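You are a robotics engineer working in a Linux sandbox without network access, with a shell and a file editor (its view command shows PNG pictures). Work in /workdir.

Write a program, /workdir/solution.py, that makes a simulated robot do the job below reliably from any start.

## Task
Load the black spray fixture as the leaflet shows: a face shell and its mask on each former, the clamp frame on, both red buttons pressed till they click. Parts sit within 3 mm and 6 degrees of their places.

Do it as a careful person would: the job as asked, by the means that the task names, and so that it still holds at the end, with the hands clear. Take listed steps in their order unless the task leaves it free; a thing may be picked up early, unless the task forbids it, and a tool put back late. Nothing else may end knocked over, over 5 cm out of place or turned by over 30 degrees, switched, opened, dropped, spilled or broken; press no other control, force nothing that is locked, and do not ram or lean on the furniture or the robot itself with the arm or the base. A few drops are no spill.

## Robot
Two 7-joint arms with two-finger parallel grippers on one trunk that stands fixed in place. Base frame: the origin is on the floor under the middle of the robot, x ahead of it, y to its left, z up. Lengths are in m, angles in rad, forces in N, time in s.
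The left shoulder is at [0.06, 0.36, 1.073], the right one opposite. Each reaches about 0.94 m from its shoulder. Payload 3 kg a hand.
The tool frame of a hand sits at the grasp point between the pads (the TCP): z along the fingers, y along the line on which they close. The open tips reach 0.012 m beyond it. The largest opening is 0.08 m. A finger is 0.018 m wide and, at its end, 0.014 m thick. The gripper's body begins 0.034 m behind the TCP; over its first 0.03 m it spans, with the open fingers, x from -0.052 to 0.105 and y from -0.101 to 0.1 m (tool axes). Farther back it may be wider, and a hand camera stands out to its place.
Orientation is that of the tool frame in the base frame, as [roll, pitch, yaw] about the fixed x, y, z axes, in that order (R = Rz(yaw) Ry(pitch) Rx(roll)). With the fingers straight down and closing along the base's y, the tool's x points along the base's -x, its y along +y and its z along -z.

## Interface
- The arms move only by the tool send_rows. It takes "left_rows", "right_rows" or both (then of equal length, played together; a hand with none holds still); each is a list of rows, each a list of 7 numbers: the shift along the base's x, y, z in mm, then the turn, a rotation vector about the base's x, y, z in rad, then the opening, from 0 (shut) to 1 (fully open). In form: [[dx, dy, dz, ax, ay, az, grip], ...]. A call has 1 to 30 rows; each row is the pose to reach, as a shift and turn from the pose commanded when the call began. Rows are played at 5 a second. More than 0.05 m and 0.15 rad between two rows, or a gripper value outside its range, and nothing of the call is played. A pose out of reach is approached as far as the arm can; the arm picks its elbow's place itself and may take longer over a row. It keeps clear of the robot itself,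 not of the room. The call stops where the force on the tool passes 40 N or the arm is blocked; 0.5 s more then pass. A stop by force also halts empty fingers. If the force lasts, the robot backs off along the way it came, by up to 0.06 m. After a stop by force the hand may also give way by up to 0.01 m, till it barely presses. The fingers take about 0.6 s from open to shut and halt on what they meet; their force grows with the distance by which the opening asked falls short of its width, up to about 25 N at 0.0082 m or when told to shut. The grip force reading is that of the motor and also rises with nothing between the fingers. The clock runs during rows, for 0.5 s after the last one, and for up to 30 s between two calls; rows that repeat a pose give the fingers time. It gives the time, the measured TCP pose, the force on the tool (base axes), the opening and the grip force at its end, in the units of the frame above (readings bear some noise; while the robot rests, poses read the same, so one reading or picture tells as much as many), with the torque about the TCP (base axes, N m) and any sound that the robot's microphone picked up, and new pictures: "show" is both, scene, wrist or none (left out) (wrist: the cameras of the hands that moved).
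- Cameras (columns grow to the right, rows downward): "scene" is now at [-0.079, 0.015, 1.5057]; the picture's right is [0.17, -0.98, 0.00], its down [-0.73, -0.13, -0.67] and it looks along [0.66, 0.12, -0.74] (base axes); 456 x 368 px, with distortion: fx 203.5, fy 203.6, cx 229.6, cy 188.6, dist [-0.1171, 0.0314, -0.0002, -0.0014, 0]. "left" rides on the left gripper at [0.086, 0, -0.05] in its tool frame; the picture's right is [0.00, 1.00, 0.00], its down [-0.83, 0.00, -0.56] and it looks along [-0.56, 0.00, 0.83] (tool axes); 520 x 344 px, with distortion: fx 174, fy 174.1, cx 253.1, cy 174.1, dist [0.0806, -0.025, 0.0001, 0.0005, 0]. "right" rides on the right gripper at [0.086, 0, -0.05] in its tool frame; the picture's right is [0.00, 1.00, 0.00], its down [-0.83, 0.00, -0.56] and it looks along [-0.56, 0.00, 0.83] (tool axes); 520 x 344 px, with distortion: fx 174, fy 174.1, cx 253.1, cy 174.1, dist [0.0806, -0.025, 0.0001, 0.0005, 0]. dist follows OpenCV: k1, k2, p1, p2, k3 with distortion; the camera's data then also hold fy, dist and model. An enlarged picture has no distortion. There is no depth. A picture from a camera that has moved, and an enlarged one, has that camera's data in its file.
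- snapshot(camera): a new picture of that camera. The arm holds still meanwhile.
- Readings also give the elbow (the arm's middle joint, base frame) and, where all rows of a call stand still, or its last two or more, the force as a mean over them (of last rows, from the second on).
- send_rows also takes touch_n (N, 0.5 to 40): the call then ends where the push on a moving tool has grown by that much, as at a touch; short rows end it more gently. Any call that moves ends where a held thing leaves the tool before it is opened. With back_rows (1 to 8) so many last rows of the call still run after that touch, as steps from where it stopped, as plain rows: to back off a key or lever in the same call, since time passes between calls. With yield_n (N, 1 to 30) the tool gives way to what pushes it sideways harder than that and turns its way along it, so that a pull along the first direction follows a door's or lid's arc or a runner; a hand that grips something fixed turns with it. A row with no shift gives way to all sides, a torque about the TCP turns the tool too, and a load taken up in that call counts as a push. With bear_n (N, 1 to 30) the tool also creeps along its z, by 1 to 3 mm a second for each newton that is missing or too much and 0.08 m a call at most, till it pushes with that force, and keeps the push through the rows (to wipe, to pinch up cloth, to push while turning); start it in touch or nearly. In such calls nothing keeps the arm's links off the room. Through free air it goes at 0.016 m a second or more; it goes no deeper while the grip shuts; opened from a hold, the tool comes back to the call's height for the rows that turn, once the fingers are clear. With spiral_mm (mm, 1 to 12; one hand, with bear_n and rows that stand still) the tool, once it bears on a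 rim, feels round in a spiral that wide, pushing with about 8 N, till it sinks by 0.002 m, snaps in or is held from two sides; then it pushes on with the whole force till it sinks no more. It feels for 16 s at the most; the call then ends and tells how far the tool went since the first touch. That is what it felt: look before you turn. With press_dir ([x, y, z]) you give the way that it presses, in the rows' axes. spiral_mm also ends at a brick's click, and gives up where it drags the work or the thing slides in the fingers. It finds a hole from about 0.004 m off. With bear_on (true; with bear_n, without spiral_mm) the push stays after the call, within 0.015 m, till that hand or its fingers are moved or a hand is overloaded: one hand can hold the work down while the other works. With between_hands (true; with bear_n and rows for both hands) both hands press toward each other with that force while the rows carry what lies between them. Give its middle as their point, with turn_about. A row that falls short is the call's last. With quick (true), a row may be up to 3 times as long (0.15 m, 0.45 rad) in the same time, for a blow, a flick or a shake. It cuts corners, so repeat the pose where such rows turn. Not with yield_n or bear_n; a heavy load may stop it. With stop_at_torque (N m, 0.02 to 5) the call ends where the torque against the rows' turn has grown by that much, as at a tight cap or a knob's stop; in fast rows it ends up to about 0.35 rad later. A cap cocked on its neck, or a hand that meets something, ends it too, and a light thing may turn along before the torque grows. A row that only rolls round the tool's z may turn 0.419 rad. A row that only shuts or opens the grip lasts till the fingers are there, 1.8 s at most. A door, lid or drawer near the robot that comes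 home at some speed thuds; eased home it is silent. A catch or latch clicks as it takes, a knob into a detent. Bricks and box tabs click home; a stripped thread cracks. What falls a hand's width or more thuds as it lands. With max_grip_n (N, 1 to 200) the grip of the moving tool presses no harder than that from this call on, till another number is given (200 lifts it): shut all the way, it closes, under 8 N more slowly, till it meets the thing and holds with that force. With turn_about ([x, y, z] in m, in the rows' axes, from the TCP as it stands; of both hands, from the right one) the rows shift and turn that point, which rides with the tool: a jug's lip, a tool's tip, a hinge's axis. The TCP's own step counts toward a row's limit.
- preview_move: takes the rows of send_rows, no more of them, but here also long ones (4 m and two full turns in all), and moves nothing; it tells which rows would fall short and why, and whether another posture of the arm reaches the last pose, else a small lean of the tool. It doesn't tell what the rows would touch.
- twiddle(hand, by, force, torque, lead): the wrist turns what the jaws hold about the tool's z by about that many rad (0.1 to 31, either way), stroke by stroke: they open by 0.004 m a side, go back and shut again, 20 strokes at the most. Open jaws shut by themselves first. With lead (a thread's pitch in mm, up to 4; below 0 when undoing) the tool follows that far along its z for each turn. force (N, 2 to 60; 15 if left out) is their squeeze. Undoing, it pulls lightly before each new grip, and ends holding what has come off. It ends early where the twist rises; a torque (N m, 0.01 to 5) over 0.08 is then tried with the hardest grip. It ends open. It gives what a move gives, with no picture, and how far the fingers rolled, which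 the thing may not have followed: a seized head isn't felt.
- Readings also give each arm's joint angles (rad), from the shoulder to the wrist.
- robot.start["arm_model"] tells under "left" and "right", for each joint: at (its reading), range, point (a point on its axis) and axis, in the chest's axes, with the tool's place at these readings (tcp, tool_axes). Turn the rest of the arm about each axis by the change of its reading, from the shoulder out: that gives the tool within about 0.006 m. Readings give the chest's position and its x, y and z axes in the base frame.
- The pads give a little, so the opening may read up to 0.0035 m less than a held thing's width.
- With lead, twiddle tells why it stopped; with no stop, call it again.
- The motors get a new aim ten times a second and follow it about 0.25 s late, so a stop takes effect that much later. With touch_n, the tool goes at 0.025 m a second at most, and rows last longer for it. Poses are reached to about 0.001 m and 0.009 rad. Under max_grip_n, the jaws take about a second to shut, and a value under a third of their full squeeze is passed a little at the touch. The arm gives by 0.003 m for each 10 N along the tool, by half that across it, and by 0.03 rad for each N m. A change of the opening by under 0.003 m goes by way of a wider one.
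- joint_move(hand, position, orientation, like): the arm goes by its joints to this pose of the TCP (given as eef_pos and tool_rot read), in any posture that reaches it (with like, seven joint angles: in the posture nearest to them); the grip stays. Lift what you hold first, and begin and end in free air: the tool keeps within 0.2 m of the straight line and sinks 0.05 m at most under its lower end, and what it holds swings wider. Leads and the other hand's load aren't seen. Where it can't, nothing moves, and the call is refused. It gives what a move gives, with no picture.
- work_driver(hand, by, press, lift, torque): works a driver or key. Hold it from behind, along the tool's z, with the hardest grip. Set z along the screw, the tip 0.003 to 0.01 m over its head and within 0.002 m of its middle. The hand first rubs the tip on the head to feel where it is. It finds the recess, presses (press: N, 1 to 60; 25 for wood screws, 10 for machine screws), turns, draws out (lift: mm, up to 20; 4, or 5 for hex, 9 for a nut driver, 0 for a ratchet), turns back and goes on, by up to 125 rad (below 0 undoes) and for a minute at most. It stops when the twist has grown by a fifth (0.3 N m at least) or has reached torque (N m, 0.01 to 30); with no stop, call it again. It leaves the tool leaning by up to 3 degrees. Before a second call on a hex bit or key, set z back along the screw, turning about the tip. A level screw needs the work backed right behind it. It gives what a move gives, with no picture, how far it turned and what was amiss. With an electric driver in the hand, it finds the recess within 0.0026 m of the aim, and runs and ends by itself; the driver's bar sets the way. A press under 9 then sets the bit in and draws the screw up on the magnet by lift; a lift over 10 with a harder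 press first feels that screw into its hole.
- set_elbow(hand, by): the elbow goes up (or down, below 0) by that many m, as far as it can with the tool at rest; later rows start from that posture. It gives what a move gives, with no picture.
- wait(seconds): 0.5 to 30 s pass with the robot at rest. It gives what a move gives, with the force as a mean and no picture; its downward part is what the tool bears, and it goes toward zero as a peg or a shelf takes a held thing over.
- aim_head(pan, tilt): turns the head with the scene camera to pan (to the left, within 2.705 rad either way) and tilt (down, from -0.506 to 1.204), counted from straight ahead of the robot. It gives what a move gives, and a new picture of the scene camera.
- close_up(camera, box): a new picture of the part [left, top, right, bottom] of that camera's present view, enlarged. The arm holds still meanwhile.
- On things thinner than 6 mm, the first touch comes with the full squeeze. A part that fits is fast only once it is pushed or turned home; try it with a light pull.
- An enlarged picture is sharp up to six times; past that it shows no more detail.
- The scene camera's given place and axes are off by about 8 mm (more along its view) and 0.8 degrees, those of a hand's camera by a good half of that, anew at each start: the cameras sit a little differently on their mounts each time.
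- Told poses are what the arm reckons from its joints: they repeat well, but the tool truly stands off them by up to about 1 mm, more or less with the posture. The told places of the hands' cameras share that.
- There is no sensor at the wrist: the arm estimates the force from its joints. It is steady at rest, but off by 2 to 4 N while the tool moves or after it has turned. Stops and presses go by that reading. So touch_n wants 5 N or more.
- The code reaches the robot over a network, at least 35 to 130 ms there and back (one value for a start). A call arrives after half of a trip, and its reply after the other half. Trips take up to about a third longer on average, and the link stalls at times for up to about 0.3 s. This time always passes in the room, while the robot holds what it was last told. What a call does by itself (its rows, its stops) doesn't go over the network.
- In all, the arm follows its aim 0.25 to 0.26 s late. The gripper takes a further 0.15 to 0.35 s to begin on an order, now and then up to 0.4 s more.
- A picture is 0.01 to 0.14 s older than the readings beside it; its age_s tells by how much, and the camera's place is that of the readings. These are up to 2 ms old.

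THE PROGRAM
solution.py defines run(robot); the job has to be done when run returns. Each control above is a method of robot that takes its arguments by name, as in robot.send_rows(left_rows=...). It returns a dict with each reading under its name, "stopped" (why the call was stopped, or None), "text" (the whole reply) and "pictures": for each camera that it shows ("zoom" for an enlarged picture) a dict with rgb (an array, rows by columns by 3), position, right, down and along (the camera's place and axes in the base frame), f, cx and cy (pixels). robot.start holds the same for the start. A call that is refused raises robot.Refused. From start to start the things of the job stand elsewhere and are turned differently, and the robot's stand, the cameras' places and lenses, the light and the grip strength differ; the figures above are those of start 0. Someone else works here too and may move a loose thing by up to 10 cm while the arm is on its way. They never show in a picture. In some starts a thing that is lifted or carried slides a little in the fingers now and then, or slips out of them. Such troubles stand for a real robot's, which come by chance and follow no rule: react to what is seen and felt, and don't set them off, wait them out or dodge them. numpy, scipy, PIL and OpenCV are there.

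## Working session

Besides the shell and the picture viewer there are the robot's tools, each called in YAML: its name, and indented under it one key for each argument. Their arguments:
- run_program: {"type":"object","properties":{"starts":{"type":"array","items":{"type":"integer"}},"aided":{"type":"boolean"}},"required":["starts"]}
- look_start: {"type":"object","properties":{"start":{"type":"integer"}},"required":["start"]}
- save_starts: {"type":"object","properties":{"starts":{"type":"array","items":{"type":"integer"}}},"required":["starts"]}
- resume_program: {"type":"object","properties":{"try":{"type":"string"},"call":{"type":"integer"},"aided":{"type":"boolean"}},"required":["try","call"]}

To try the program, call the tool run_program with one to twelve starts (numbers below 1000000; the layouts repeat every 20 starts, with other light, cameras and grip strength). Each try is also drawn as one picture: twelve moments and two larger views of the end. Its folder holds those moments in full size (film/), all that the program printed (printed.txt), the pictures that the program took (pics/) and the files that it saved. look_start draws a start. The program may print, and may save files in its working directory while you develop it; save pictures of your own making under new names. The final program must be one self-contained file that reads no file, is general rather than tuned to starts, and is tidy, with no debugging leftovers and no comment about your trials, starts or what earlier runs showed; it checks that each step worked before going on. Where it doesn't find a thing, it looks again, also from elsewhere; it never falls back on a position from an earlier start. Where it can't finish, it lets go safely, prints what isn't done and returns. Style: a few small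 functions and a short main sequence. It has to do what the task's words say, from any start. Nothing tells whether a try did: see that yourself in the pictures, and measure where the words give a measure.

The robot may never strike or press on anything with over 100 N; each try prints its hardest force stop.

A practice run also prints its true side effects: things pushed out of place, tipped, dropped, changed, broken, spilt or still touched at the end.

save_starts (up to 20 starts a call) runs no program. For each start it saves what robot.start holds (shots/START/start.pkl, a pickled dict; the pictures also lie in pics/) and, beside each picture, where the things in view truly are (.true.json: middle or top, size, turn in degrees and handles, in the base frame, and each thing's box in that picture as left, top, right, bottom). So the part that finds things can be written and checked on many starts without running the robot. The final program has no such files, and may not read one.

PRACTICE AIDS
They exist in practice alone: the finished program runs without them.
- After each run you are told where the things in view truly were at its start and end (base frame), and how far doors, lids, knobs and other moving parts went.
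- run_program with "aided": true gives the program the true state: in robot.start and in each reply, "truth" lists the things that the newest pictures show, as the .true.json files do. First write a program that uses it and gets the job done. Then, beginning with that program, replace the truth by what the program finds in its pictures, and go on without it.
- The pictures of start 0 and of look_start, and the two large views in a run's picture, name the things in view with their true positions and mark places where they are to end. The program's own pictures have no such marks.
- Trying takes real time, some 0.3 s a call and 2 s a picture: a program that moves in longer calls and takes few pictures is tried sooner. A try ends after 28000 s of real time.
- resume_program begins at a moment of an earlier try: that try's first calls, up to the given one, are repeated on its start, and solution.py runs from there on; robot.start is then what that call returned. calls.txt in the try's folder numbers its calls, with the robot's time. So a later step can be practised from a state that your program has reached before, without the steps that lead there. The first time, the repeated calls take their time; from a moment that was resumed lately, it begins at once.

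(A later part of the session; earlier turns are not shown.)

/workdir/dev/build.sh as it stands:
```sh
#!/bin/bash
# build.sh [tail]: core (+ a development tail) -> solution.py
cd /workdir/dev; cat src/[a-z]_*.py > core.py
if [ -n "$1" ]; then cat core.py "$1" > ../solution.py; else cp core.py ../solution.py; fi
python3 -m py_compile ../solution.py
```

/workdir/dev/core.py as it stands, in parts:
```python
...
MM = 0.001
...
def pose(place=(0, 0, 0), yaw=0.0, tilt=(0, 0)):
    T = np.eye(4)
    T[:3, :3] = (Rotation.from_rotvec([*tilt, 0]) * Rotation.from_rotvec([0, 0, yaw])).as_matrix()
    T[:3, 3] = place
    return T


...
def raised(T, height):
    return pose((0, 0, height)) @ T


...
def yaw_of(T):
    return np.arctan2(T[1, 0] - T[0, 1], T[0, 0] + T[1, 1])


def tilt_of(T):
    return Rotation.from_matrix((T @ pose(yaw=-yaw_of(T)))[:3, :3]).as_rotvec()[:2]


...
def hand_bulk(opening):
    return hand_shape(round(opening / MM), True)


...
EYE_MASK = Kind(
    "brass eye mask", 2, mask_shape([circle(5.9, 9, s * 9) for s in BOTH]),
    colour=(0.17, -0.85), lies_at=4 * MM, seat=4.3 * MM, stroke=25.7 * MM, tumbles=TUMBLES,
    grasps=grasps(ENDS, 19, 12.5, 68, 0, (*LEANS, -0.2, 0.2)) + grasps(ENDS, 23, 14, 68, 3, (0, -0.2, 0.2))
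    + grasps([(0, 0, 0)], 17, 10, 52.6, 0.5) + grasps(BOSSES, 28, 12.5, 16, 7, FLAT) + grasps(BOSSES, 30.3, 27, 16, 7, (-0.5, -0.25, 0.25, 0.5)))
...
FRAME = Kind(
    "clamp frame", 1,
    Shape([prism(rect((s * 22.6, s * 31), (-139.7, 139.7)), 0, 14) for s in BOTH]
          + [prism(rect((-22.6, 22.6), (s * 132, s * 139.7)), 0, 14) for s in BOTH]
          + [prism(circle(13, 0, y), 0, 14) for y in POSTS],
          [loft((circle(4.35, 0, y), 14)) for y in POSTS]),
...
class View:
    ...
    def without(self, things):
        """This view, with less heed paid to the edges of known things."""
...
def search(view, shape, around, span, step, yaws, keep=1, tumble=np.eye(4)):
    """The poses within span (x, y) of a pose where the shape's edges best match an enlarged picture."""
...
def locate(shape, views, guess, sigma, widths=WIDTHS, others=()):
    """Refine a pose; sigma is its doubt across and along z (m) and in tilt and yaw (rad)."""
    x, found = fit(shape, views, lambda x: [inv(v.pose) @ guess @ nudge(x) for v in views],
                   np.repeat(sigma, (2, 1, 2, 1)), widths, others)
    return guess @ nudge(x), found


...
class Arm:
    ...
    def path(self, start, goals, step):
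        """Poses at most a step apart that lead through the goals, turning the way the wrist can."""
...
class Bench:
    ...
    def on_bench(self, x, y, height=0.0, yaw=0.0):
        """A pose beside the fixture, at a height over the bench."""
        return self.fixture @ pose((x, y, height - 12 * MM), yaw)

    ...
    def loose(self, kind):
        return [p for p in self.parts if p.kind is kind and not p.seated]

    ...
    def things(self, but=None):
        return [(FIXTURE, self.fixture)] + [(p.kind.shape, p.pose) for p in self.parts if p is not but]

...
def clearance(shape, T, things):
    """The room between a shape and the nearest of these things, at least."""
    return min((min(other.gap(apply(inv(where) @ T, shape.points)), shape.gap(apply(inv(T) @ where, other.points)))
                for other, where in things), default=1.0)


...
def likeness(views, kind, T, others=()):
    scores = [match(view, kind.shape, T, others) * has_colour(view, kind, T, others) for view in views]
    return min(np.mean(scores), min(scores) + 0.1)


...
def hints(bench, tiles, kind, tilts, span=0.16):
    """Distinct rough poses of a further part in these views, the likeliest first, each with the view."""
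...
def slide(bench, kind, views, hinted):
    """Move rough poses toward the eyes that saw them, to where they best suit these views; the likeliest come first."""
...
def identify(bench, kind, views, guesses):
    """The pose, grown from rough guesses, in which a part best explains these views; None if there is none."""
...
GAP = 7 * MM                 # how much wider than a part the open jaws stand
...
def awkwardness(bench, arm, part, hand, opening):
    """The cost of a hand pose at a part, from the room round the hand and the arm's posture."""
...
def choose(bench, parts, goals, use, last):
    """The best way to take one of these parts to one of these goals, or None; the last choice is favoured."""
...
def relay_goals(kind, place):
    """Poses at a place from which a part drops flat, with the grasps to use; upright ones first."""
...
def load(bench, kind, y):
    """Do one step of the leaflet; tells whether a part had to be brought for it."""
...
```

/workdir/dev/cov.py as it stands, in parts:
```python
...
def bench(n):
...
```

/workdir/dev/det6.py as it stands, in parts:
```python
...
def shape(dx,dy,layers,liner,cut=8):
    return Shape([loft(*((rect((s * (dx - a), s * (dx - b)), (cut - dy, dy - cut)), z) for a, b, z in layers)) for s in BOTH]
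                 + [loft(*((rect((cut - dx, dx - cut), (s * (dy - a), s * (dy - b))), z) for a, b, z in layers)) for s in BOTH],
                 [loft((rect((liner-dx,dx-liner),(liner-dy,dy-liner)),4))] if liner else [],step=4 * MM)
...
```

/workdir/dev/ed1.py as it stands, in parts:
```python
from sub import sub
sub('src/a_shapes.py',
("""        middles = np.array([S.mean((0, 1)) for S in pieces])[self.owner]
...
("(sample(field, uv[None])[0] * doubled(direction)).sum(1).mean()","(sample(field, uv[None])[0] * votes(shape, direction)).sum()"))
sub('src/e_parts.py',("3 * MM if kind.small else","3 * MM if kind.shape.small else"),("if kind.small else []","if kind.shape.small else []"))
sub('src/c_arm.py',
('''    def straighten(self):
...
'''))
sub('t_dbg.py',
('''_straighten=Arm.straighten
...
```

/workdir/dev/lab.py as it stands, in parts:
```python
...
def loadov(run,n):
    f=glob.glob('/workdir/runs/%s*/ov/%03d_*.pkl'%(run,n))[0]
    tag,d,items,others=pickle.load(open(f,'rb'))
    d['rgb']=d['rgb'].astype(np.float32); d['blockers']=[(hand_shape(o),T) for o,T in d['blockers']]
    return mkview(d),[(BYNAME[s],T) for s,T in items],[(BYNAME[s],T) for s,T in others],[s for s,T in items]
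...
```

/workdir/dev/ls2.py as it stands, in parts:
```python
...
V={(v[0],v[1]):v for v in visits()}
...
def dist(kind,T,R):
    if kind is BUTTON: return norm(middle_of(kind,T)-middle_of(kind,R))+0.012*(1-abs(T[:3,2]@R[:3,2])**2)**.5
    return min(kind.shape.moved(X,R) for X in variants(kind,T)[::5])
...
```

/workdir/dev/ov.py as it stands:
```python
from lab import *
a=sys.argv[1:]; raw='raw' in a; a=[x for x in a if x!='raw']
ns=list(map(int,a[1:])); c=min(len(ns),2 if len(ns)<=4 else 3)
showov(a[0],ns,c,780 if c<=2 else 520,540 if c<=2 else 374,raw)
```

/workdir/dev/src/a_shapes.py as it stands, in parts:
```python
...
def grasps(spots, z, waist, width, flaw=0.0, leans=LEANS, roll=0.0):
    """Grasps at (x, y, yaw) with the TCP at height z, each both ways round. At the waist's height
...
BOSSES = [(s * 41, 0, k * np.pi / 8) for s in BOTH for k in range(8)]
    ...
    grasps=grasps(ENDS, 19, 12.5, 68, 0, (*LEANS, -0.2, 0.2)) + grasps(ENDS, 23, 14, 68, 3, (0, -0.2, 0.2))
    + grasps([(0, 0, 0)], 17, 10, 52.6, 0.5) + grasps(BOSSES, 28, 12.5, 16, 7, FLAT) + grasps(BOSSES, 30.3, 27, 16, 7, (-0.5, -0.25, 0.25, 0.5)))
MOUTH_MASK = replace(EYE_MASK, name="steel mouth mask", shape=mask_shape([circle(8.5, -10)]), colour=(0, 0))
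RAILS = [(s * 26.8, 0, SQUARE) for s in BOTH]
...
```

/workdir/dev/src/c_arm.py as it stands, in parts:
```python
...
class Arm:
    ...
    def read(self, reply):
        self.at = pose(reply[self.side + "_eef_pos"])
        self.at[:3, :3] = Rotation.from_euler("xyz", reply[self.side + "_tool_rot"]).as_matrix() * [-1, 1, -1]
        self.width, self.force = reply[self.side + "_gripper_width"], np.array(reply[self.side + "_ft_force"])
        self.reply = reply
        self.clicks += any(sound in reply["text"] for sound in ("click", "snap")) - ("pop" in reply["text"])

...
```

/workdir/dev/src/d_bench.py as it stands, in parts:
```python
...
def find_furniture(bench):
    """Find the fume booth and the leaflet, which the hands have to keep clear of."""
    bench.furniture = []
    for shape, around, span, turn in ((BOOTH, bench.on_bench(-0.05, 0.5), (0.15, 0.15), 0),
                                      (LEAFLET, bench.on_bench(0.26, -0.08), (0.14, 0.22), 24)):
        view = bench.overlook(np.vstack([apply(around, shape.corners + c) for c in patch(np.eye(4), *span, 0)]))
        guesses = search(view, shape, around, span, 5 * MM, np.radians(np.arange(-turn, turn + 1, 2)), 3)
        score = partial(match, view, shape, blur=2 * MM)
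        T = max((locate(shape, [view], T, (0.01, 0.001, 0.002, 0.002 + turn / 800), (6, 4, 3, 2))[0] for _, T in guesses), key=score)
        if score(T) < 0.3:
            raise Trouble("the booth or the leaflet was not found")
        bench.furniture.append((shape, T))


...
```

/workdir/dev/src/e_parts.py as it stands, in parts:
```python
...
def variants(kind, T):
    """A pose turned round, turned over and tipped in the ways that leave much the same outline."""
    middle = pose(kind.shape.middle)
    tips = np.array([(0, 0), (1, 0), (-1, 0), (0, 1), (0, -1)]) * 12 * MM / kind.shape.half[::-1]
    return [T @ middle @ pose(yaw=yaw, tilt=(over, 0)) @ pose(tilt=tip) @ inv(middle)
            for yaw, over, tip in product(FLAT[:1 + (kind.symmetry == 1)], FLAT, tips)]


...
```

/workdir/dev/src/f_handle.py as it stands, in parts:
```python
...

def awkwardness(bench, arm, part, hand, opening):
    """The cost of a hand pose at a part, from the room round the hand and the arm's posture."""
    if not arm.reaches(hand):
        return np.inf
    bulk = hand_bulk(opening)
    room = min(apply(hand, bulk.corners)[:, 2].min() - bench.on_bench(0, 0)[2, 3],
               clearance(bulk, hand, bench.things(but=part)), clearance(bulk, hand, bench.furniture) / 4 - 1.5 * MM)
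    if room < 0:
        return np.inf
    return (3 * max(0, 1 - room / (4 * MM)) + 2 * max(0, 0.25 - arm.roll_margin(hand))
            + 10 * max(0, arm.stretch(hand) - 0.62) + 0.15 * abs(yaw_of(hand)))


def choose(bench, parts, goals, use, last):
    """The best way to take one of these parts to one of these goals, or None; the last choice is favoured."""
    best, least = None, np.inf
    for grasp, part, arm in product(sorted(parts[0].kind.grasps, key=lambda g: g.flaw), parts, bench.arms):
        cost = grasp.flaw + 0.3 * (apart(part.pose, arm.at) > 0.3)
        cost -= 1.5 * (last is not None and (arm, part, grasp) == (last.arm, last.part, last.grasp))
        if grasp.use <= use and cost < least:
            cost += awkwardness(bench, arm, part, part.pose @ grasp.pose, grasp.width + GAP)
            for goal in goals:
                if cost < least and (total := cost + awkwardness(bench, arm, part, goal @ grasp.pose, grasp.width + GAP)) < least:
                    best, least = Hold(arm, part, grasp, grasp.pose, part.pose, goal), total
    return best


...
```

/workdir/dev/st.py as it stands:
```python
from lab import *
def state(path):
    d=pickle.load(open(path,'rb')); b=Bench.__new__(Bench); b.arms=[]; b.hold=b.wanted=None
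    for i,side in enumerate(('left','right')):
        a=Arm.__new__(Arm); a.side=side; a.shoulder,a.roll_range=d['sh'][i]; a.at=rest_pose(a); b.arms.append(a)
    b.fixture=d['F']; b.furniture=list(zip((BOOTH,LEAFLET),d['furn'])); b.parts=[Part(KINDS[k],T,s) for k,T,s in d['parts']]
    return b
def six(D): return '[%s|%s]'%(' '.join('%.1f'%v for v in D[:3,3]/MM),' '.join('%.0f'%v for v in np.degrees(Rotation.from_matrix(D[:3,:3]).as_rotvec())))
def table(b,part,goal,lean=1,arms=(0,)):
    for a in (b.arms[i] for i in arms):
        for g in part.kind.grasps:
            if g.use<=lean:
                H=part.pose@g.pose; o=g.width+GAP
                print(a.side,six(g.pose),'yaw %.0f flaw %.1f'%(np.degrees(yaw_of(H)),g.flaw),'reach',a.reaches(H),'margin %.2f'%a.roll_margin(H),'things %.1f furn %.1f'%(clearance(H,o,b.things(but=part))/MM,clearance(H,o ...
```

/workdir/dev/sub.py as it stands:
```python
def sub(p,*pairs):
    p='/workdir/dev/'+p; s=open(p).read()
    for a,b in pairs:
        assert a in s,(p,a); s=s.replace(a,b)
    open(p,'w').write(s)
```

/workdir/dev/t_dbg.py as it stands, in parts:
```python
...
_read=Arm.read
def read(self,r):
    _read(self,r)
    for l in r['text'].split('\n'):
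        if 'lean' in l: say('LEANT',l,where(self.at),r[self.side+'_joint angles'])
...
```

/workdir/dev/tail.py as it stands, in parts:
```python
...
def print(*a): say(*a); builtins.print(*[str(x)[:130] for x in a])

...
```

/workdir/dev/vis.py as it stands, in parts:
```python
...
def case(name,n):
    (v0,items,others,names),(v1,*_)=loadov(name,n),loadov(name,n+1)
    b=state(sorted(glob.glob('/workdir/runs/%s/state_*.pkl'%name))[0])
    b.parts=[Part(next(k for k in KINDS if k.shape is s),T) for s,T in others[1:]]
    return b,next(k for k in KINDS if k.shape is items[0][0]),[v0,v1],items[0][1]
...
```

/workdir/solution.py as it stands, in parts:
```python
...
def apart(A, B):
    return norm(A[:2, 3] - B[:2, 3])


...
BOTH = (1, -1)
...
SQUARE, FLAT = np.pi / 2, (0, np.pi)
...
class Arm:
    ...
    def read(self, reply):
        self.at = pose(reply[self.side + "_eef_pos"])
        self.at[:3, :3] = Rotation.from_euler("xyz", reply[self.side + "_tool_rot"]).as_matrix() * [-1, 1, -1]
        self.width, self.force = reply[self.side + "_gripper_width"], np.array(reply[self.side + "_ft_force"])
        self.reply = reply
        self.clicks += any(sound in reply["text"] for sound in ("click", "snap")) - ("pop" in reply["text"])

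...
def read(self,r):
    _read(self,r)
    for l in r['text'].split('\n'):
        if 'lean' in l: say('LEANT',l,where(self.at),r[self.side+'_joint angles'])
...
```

```bash
cd /workdir/dev; python3 ov.py 044_start545 112 113 158 159
```

```text
(no output)
```

View /workdir/dev/a.png

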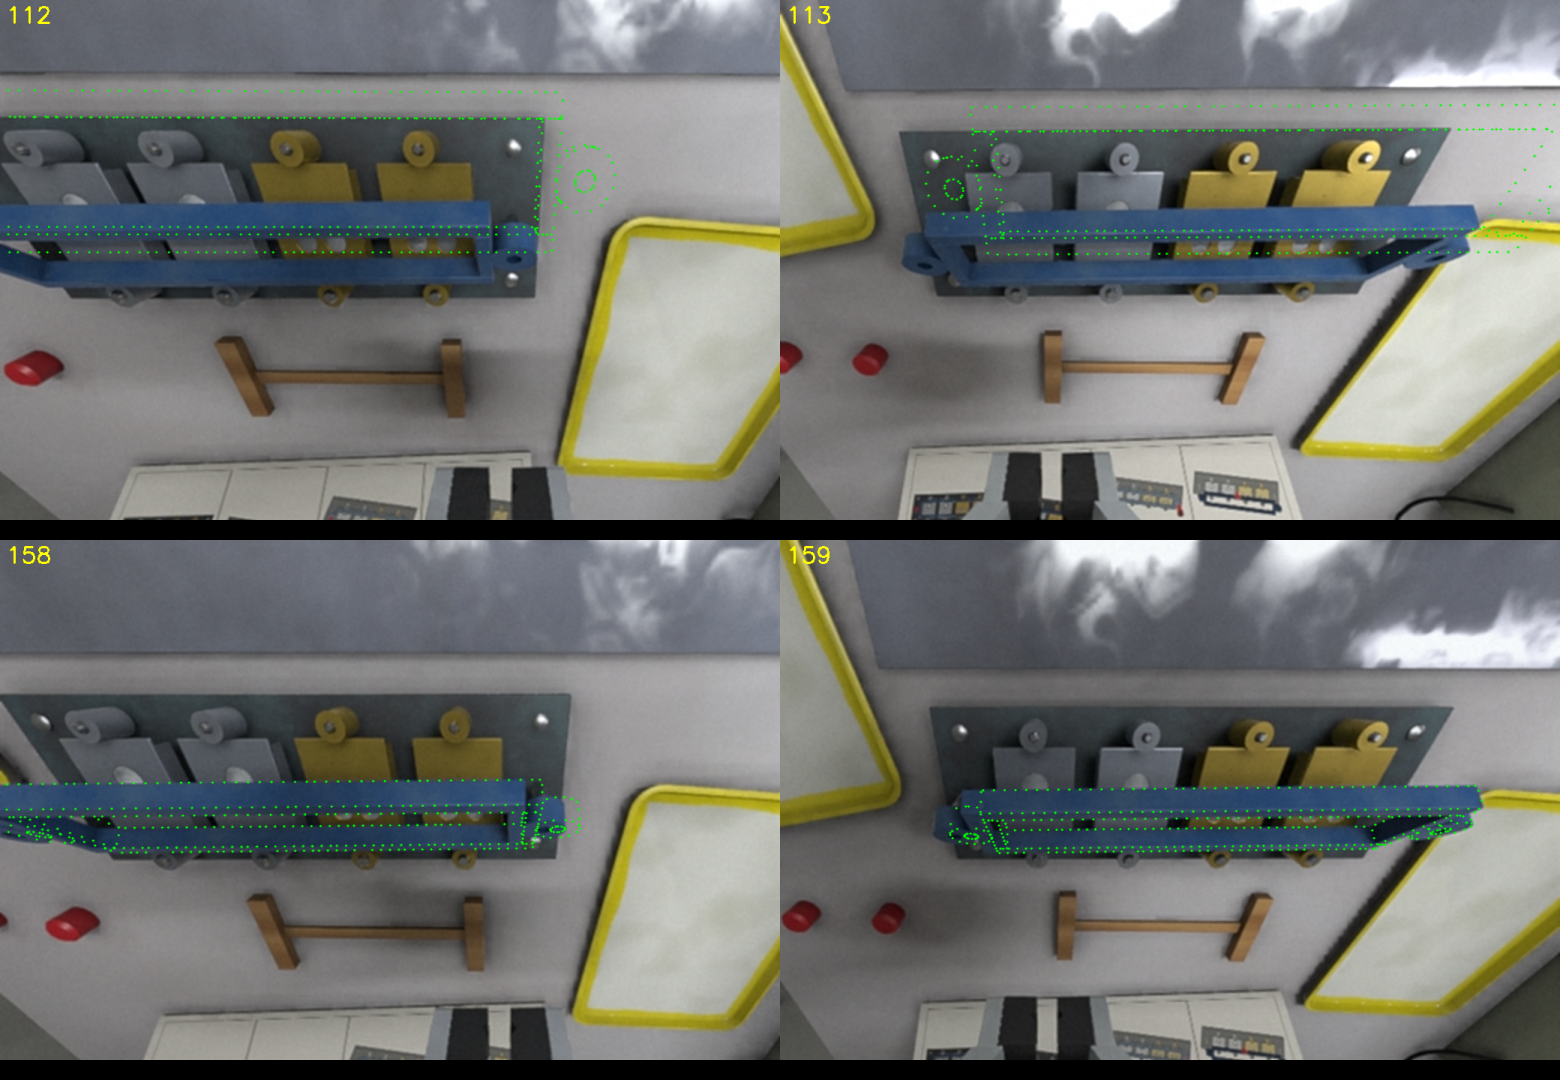

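```bash
cd /workdir/dev; export OMP_NUM_THREADS=1 OPENBLAS_NUM_THREADS=1; cat > osc.py <<'E'
from st import *
b=state('/workdir/runs/044_start552/state_8.pkl'); part=[p for p in b.loose(EYE_MASK) if abs(p.pose[1,3]-.145)<.01][0]
P=[loadov('044_start552',n)[1][0][1] for n in (82,83,84)]
place=b.on_bench(-0.16,-0.06,3*MM); hold=None
for goals,use in relay_goals(EYE_MASK,place):
    part.pose=P[0]
    if choose(b,[part],goals,use,None): break
for T in P+P[1:]:
    part.pose=T; old=hold; hold=choose(b,[part],goals,use,hold)
    print(hold.arm.side,six(hold.hand),'flaw %.1f'%hold.grasp.flaw,'awk %.1f'%awkwardness(b,hold.arm,part,T@hold.hand,hold.grasp.width+GAP), old and 'old awk %.1f, room %.1f'%(awkwardness(b,old.arm,part,T@old.hand,old.grasp.width+GAP),clearance(hand_bulk(old.grasp.width+GAP),T@old.hand,b.things(but=part))/MM))
E
cat > fr.py <<'E'
from ls2 import *
import core,os
mode=sys.argv[1]
def votes(shape,direction):
    dx, dy = direction.T
    doubled = np.c_[dx * dx - dy * dy, 2 * dx * dy]
    share = 1.001 - (1 if shape.small else float(mode)) * doubled @ doubled.mean(0)
    return (doubled * share[:, None] / share.sum()).astype(np.float32)
core.votes=votes
for key in V:
    if not (key[0].startswith('044_start545') and key[1] in (112,114,116,118,120,144,158) or V[key][2] and key[0][:3] in('029','037','042','044')): continue
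    b,kind,views,R=case(*key)
    if kind is not FRAME: continue
    t=time.time(); place=pose(V[key][4]); middle, rest = raised(place, (b.fixture - place)[2, 3]), [view.without(b.things()) for view in views]
    fresh = hints(b, [(middle, view) for view in rest], kind, kind.tumbles, 0.04)
    T=identify(b,kind,views,slide(b,kind,rest,fresh[:40])[:8])
    print(mode,key[0][:3]+key[0][9:],key[1],V[key][2],'%.0f'%np.degrees(norm(tilt_of(R))),None if T is None else '%.1f mm '%(dist(kind,T,R)/MM)+six(T)+' %.2f'%likeness(views,kind,T,b.things()),'%.0f s'%(time.time()-t),flush=True)
E
python3 osc.py; (python3 fr.py 0 > o0.txt 2>&1 &); python3 fr.py 0.8 > o1.txt 2>&1; sleep 15; cat o0.txt o1.txt
```

```text
left [-0.0 17.0 18.5|18 18 -89] flaw 5.8 awk 2.6 None
left [-0.0 18.2 18.9|9 -9 90] flaw 0.4 awk 2.4 old awk 1.4, room 2.5
left [-0.0 17.0 18.5|18 18 -89] flaw 5.8 awk 2.7 old awk inf, room -0.4
left [-0.0 18.2 18.9|9 -9 90] flaw 0.4 awk 2.4 old awk 1.4, room 2.5
left [-0.0 17.0 18.5|18 18 -89] flaw 5.8 awk 2.7 old awk inf, room -0.4
0 02937 85 True 11 0.5 mm [701.9 91.9 756.8|0 -11 -0] 0.85 27 s
0 02944 108 True 31 77.2 mm [627.0 125.0 772.2|-5 70 -7] 0.84 25 s
0 02955 84 True 8 0.0 mm [693.0 105.0 772.0|9 4 131] 0.78 26 s
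0 02958 85 True 1 0.1 mm [621.9 135.0 760.9|0 1 1] 0.82 22 s
0 03763 518 True 1 13.3 mm [726.8 71.2 761.8|1 -4 177] 0.74 17 s
0 03768 142 True 0 0.2 mm [723.5 79.3 762.0|1 0 165] 0.83 15 s
0 03768 158 True 1 0.0 mm [677.8 88.6 749.9|-0 1 0] 0.86 15 s
0 03768 174 True 1 63.6 mm [677.0 91.6 749.6|1 0 180] 0.86 16 s
0 04291 122 True 14 0.1 mm [639.1 95.8 757.0|-21 1 175] 0.83 17 s
0 044545 112 False 0 102.2 mm [580.2 104.0 764.4|-2 77 -1] 0.82 20 s
0 044545 114 False 57 None 20 s
0 044545 116 False 57 None 18 s
0 044545 118 False 57 75.6 mm [577.8 148.7 832.9|1 82 2] 0.62 18 s
0 044545 120 False 0 None 14 s
0 044545 144 False 29 63.0 mm [590.2 100.2 802.7|-0 44 0] 0.80 18 s
0 044545 158 True 43 92.5 mm [584.7 102.9 772.2|1 71 2] 0.82 22 s
0 044545 174 True 1 0.0 mm [589.5 100.3 780.6|0 1 0] 0.82 22 s
0 044552 159 True 13 0.0 mm [694.4 122.0 756.1|1 -13 4] 0.83 21 s
0 044552 185 True 9 0.0 mm [401.4 -59.7 767.8|-7 -8 114] 0.82 22 s
0 044567 98 True 1 0.1 mm [713.5 82.4 761.5|-0 1 9] 0.83 20 s
0.8 02937 85 True 11 0.5 mm [701.9 91.9 756.8|0 -11 -0] 0.80 30 s
0.8 02944 108 True 31 None 29 s
0.8 02955 84 True 8 63.6 mm [692.9 105.0 772.0|-3 8 -49] 0.75 25 s
0.8 02958 85 True 1 0.1 mm [621.9 135.0 760.9|0 1 1] 0.79 18 s
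0.8 03763 518 True 1 0.2 mm [727.6 79.2 761.6|1 -0 175] 0.80 17 s
0.8 03768 142 True 0 0.2 mm [723.5 79.3 762.0|1 0 165] 0.78 17 s
0.8 03768 158 True 1 0.0 mm [677.8 88.6 749.9|-0 1 0] 0.82 15 s
0.8 03768 174 True 1 63.6 mm [677.0 91.6 749.6|1 0 180] 0.82 14 s
0.8 04291 122 True 14 0.2 mm [639.1 95.7 757.0|-21 1 175] 0.79 17 s
0.8 044545 112 False 0 None 19 s
0.8 044545 114 False 57 None 20 s
0.8 044545 116 False 57 None 19 s
0.8 044545 118 False 57 66.6 mm [581.6 101.8 808.0|-0 82 0] 0.63 18 s
0.8 044545 120 False 0 None 3 s
0.8 044545 144 False 29 None 13 s
0.8 044545 158 True 43 None 14 s
0.8 044545 174 True 1 0.0 mm [589.5 100.3 780.6|0 1 0] 0.79 22 s
0.8 044552 159 True 13 0.0 mm [694.4 122.0 756.1|1 -13 4] 0.78 21 s
0.8 044552 185 True 9 None 22 s
0.8 044567 98 True 1 0.1 mm [713.5 82.4 761.5|-0 1 9] 0.79 21 s
0.8 04483 96 True 11 63.6 mm [614.6 94.5 787.3|-17 0 177] 0.82 21 s
```

```bash
cd /workdir/dev; export OMP_NUM_THREADS=1 OPENBLAS_NUM_THREADS=1; python3 - <<'E'
import glob,re,collections
c=collections.Counter()
for f in sorted(glob.glob('/workdir/runs/*/log.txt')):
    last=None
    for l in open(f):
        m=re.search(r' grip (\w+ \w+)',l)
        if m and 'missed' not in l: last=m[1]
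        if 'Trouble' in l and 'left the tool' in l: c[last]+=1
print('real slip-outs',c)
E
cat > fr2.py <<'E'
from ls2 import *
import core,os
old=core.variants
def variants(kind,T):
    middle = pose(kind.shape.middle)
    shifts=[] if kind.shape.small else [T @ pose((0, y * MM, 0)) for y in (-40,-30,-20,-10,10,20,30,40)]
    return old(kind,T)+shifts
core.variants=variants
K=[k for k in V if k[0].startswith('044_start545') and 112<=k[1]<=158 or V[k][2] and k[0][:3] in('037','042','044')]
K=[k for k in K if case(*k)[1] is FRAME]
for key in K[int(sys.argv[1])::2]:
    b,kind,views,R=case(*key); f='/workdir/runs/%s/ov/guess%03d.pk'%key
    if not os.path.exists(f): continue
    t=time.time(); T=identify(b,kind,views,pickle.load(open(f,'rb')))
    print(key[0][:3]+key[0][9:],key[1],V[key][2],'%.0f'%np.degrees(norm(tilt_of(R))),None if T is None else '%.1f mm '%(dist(kind,T,R)/MM)+where(T)+' %.2f'%likeness(views,kind,T,b.things()),'%.0f s'%(time.time()-t),flush=True)
E
cat >> st.py <<'E'
def where(T): return '(%.4f %.4f %.4f y%.0f t%.1f)'%(*T[:3,3],np.degrees(yaw_of(T)),np.degrees(norm(tilt_of(T))))
E
python3 fr2.py 0 > o0.txt 2>&1 & python3 fr2.py 1 > o1.txt 2>&1; wait; cat o0.txt o1.txt | sort
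```

```text
real slip-outs Counter({'face shell': 17, 'brass eye': 7, 'steel mouth': 5})
03763 518 True 1 0.0 mm (0.7276 0.0792 0.7615 y175 t0.6) 0.84 22 s
03768 142 True 0 0.0 mm (0.7236 0.0793 0.7619 y165 t0.4) 0.83 20 s
03768 158 True 1 0.0 mm (0.6778 0.0886 0.7499 y0 t0.6) 0.86 19 s
03768 174 True 1 0.0 mm (0.6770 0.0916 0.7496 y-0 t0.7) 0.86 20 s
04291 122 True 14 0.1 mm (0.6391 0.0958 0.7569 y177 t13.8) 0.83 21 s
044545 112 False 0 None 11 s
044545 114 False 57 None 21 s
044545 116 False 57 None 22 s
044545 118 False 57 None 20 s
044545 120 False 0 None 2 s
044545 128 False 0 None 1 s
044545 130 False 0 None 1 s
044545 132 False 0 None 1 s
044545 134 False 0 None 1 s
044545 142 False 29 None 2 s
044545 144 False 29 None 1 s
044545 146 False 57 None 1 s
044545 148 False 57 None 1 s
044545 156 False 0 None 10 s
044545 158 True 43 10.5 mm (0.5909 0.1002 0.8014 y-180 t43.9) 0.79 21 s
044545 174 True 1 0.0 mm (0.5895 0.1003 0.7806 y0 t0.6) 0.82 22 s
044552 159 True 13 0.0 mm (0.6944 0.1220 0.7561 y4 t12.9) 0.83 21 s
044552 185 True 9 0.0 mm (0.4014 -0.0597 0.7678 y114 t8.8) 0.82 21 s
044567 98 True 1 0.0 mm (0.7135 0.0824 0.7615 y9 t0.6) 0.83 21 s
04483 96 True 11 0.0 mm (0.6146 0.0944 0.7873 y-2 t11.2) 0.85 23 s
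```

```bash
cd /workdir/dev; diff -r src bak/src_044 && echo "src = run 044"; pgrep -af "python3 (ls3|fr)" ; grep -c "injected" /workdir/solution.py
```

```text
src = run 044
2
```

```bash
cd /workdir/dev; export OMP_NUM_THREADS=1 OPENBLAS_NUM_THREADS=1; python3 - <<'E'
from sub import sub
sub('src/e_parts.py',
('''    """A pose turned round, turned over and tipped in the ways that leave much the same outline."""
''','''    """A pose slid along, turned round, turned over and tipped in the ways that leave much the same outline."""
'''),
('''    return [T @ middle @ pose(yaw=yaw, tilt=(over, 0)) @ pose(tilt=tip) @ inv(middle)
            for yaw, over, tip in product(FLAT[:1 + (kind.symmetry == 1)], FLAT, tips)]
''','''    slid = [] if kind.shape.small else [T @ pose((0, s * y * MM, 0)) for s in BOTH for y in (10, 20, 30, 40)]
    return slid + [T @ middle @ pose(yaw=yaw, tilt=(over, 0)) @ pose(tilt=tip) @ inv(middle)
                   for yaw, over, tip in product(FLAT[:1 + (kind.symmetry == 1)], FLAT, tips)]
'''))
sub('src/f_handle.py',
('def awkwardness(bench, arm, part, hand, opening):','def awkwardness(bench, arm, part, hand, opening, slack=0.0):'),
('''               clearance(bulk, hand, bench.things(but=part)), clearance(bulk, hand, bench.furniture) / 4 - 1.5 * MM)
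''','''               clearance(bulk, hand, bench.things(but=part)) + slack, clearance(bulk, hand, bench.furniture) / 4 - 1.5 * MM)
'''),
('''        cost = grasp.flaw + 0.3 * (apart(part.pose, arm.at) > 0.3)
        cost -= 1.5 * (last is not None and (arm, part, grasp) == (last.arm, last.part, last.grasp))
''','''        kept = last is not None and (arm, part, grasp) == (last.arm, last.part, last.grasp)
        cost, opening = grasp.flaw + 0.3 * (apart(part.pose, arm.at) > 0.3) - 1.5 * kept, grasp.width + GAP
'''),
('part.pose @ grasp.pose, grasp.width + GAP)','part.pose @ grasp.pose, opening, slack=kept * MM)'),
('goal @ grasp.pose, grasp.width + GAP))','goal @ grasp.pose, opening))'))
E
./build.sh; python3 osc.py; rm -rf bak/src_045; cp -r src bak/src_045
python3 -m pyflakes ../solution.py 2>&1 | head; wc -l ../solution.py; grep -n -i "inject\|debug\|open(\|pickle\|truth\|start [0-9]\|trial\|import" ../solution.py; grep -n "print(" ../solution.py; awk 'length>130' ../solution.py | wc -l
python3 - <<'E'
import ast,re
s=open('/workdir/solution.py').read(); t=ast.parse(s)
names=[n.name for n in ast.walk(t) if isinstance(n,(ast.FunctionDef,ast.ClassDef))]+[x.id for n in t.body if isinstance(n,ast.Assign) for g in n.targets for x in ast.walk(g) if isinstance(x,ast.Name)]
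print('unused:',[n for n in names if len(re.findall(r'\b%s\b'%n,s))<2])
print('attributes set once and never read:',[a for a in set(re.findall(r'self\.(\w+)',s)) if len(re.findall(r'\.%s\b'%a,s))<2])
E
```

```text
left [-0.0 17.0 18.5|18 18 -89] flaw 5.8 awk 2.6 None
left [-0.0 18.2 18.9|9 -9 90] flaw 0.4 awk 2.4 old awk 1.4, room 2.5
left [-0.0 18.2 18.9|9 -9 90] flaw 0.4 awk inf old awk inf, room -0.4
left [-0.0 18.2 18.9|9 -9 90] flaw 0.4 awk 2.4 old awk 2.4, room 1.5
left [-0.0 18.2 18.9|9 -9 90] flaw 0.4 awk inf old awk inf, room -0.4
python3.13: No module named pyflakes
1342 ../solution.py
10:from copy import copy
11:from dataclasses import dataclass, replace
12:from functools import lru_cache, partial
13:from itertools import product
15:import cv2
16:import numpy as np
17:from numpy.linalg import inv, norm
18:from scipy.ndimage import gaussian_filter1d, maximum_filter
19:from scipy.spatial import ConvexHull
20:from scipy.spatial.transform import Rotation
1323:            print("Trouble:", trouble)
1340:        print("Giving up:", trouble)
1342:    print("Not done: " + ", ".join(left) if left else "The fixture is loaded.")
3
unused: []
attributes set once and never read: ['force']
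```

```bash
cd /workdir/dev; awk 'length>130 {print FILENAME": "$0}' src/*.py; python3 - <<'E'
from sub import sub
sub('src/c_arm.py',
('''        self.width, self.force = reply[self.side + "_gripper_width"], np.array(reply[self.side + "_ft_force"])
        self.reply = reply
''','''        self.width, self.reply = reply[self.side + "_gripper_width"], reply
'''))
sub('t_dbg.py',("    _read(self,r)\n","    _read(self,r); self.force=np.array(r[self.side+'_ft_force'])\n"))
sub('src/a_shapes.py',
('''    + grasps([(0, 0, 0)], 17, 10, 52.6, 0.5) + grasps(BOSSES, 28, 12.5, 16, 7, FLAT) + grasps(BOSSES, 30.3,''',
 '''    + grasps([(0, 0, 0)], 17, 10, 52.6, 0.5) + grasps(BOSSES, 28, 12.5, 16, 7, FLAT)
    + grasps(BOSSES, 30.3,'''))
E
./build.sh; echo; awk 'length>130' ../solution.py
```

```text
src/a_shapes.py:     + grasps([(0, 0, 0)], 17, 10, 52.6, 0.5) + grasps(BOSSES, 28, 12.5, 16, 7, FLAT) + grasps(BOSSES, 30.3, 27, 16, 7, (-0.5, -0.25, 0.25, 0.5)))
src/d_bench.py:         T = max((locate(shape, [view], T, (0.01, 0.001, 0.002, 0.002 + turn / 800), (6, 4, 3, 2))[0] for _, T in guesses), key=score)
src/g_job.py:         goals = [place @ pose(yaw=yaw) @ pose(tilt=(tilt * np.cos(way), tilt * np.sin(way))) for way in ways for yaw in range(-2, 4)]

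        T = max((locate(shape, [view], T, (0.01, 0.001, 0.002, 0.002 + turn / 800), (6, 4, 3, 2))[0] for _, T in guesses), key=score)
        goals = [place @ pose(yaw=yaw) @ pose(tilt=(tilt * np.cos(way), tilt * np.sin(way))) for way in ways for yaw in range(-2, 4)]
```

```bash
cd /workdir/dev; python3 - <<'E'
from sub import sub
sub('src/d_bench.py',
('''        score = partial(match, view, shape, blur=2 * MM)
        T = max((locate(shape, [view], T, (0.01, 0.001, 0.002, 0.002 + turn / 800), (6, 4, 3, 2))[0] for _, T in guesses), key=score)
''','''        score, sigma = partial(match, view, shape, blur=2 * MM), (0.01, 0.001, 0.002, 0.002 + turn / 800)
        T = max((locate(shape, [view], T, sigma, (6, 4, 3, 2))[0] for _, T in guesses), key=score)
'''))
sub('src/g_job.py',
('''tilt * np.sin(way))) for way in ways for yaw in range(-2, 4)]''','''tilt * np.sin(way)))
                 for way in ways for yaw in range(-2, 4)]'''))
E
./build.sh; rm -rf bak/src_045; cp -r src bak/src_045; cp ../solution.py bak/solution_045.py; cmp core.py ../solution.py && python3 -c "import sys; sys.path.insert(0,'/workdir'); import solution; print('clean build imports')"
```

```text
clean build imports
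```

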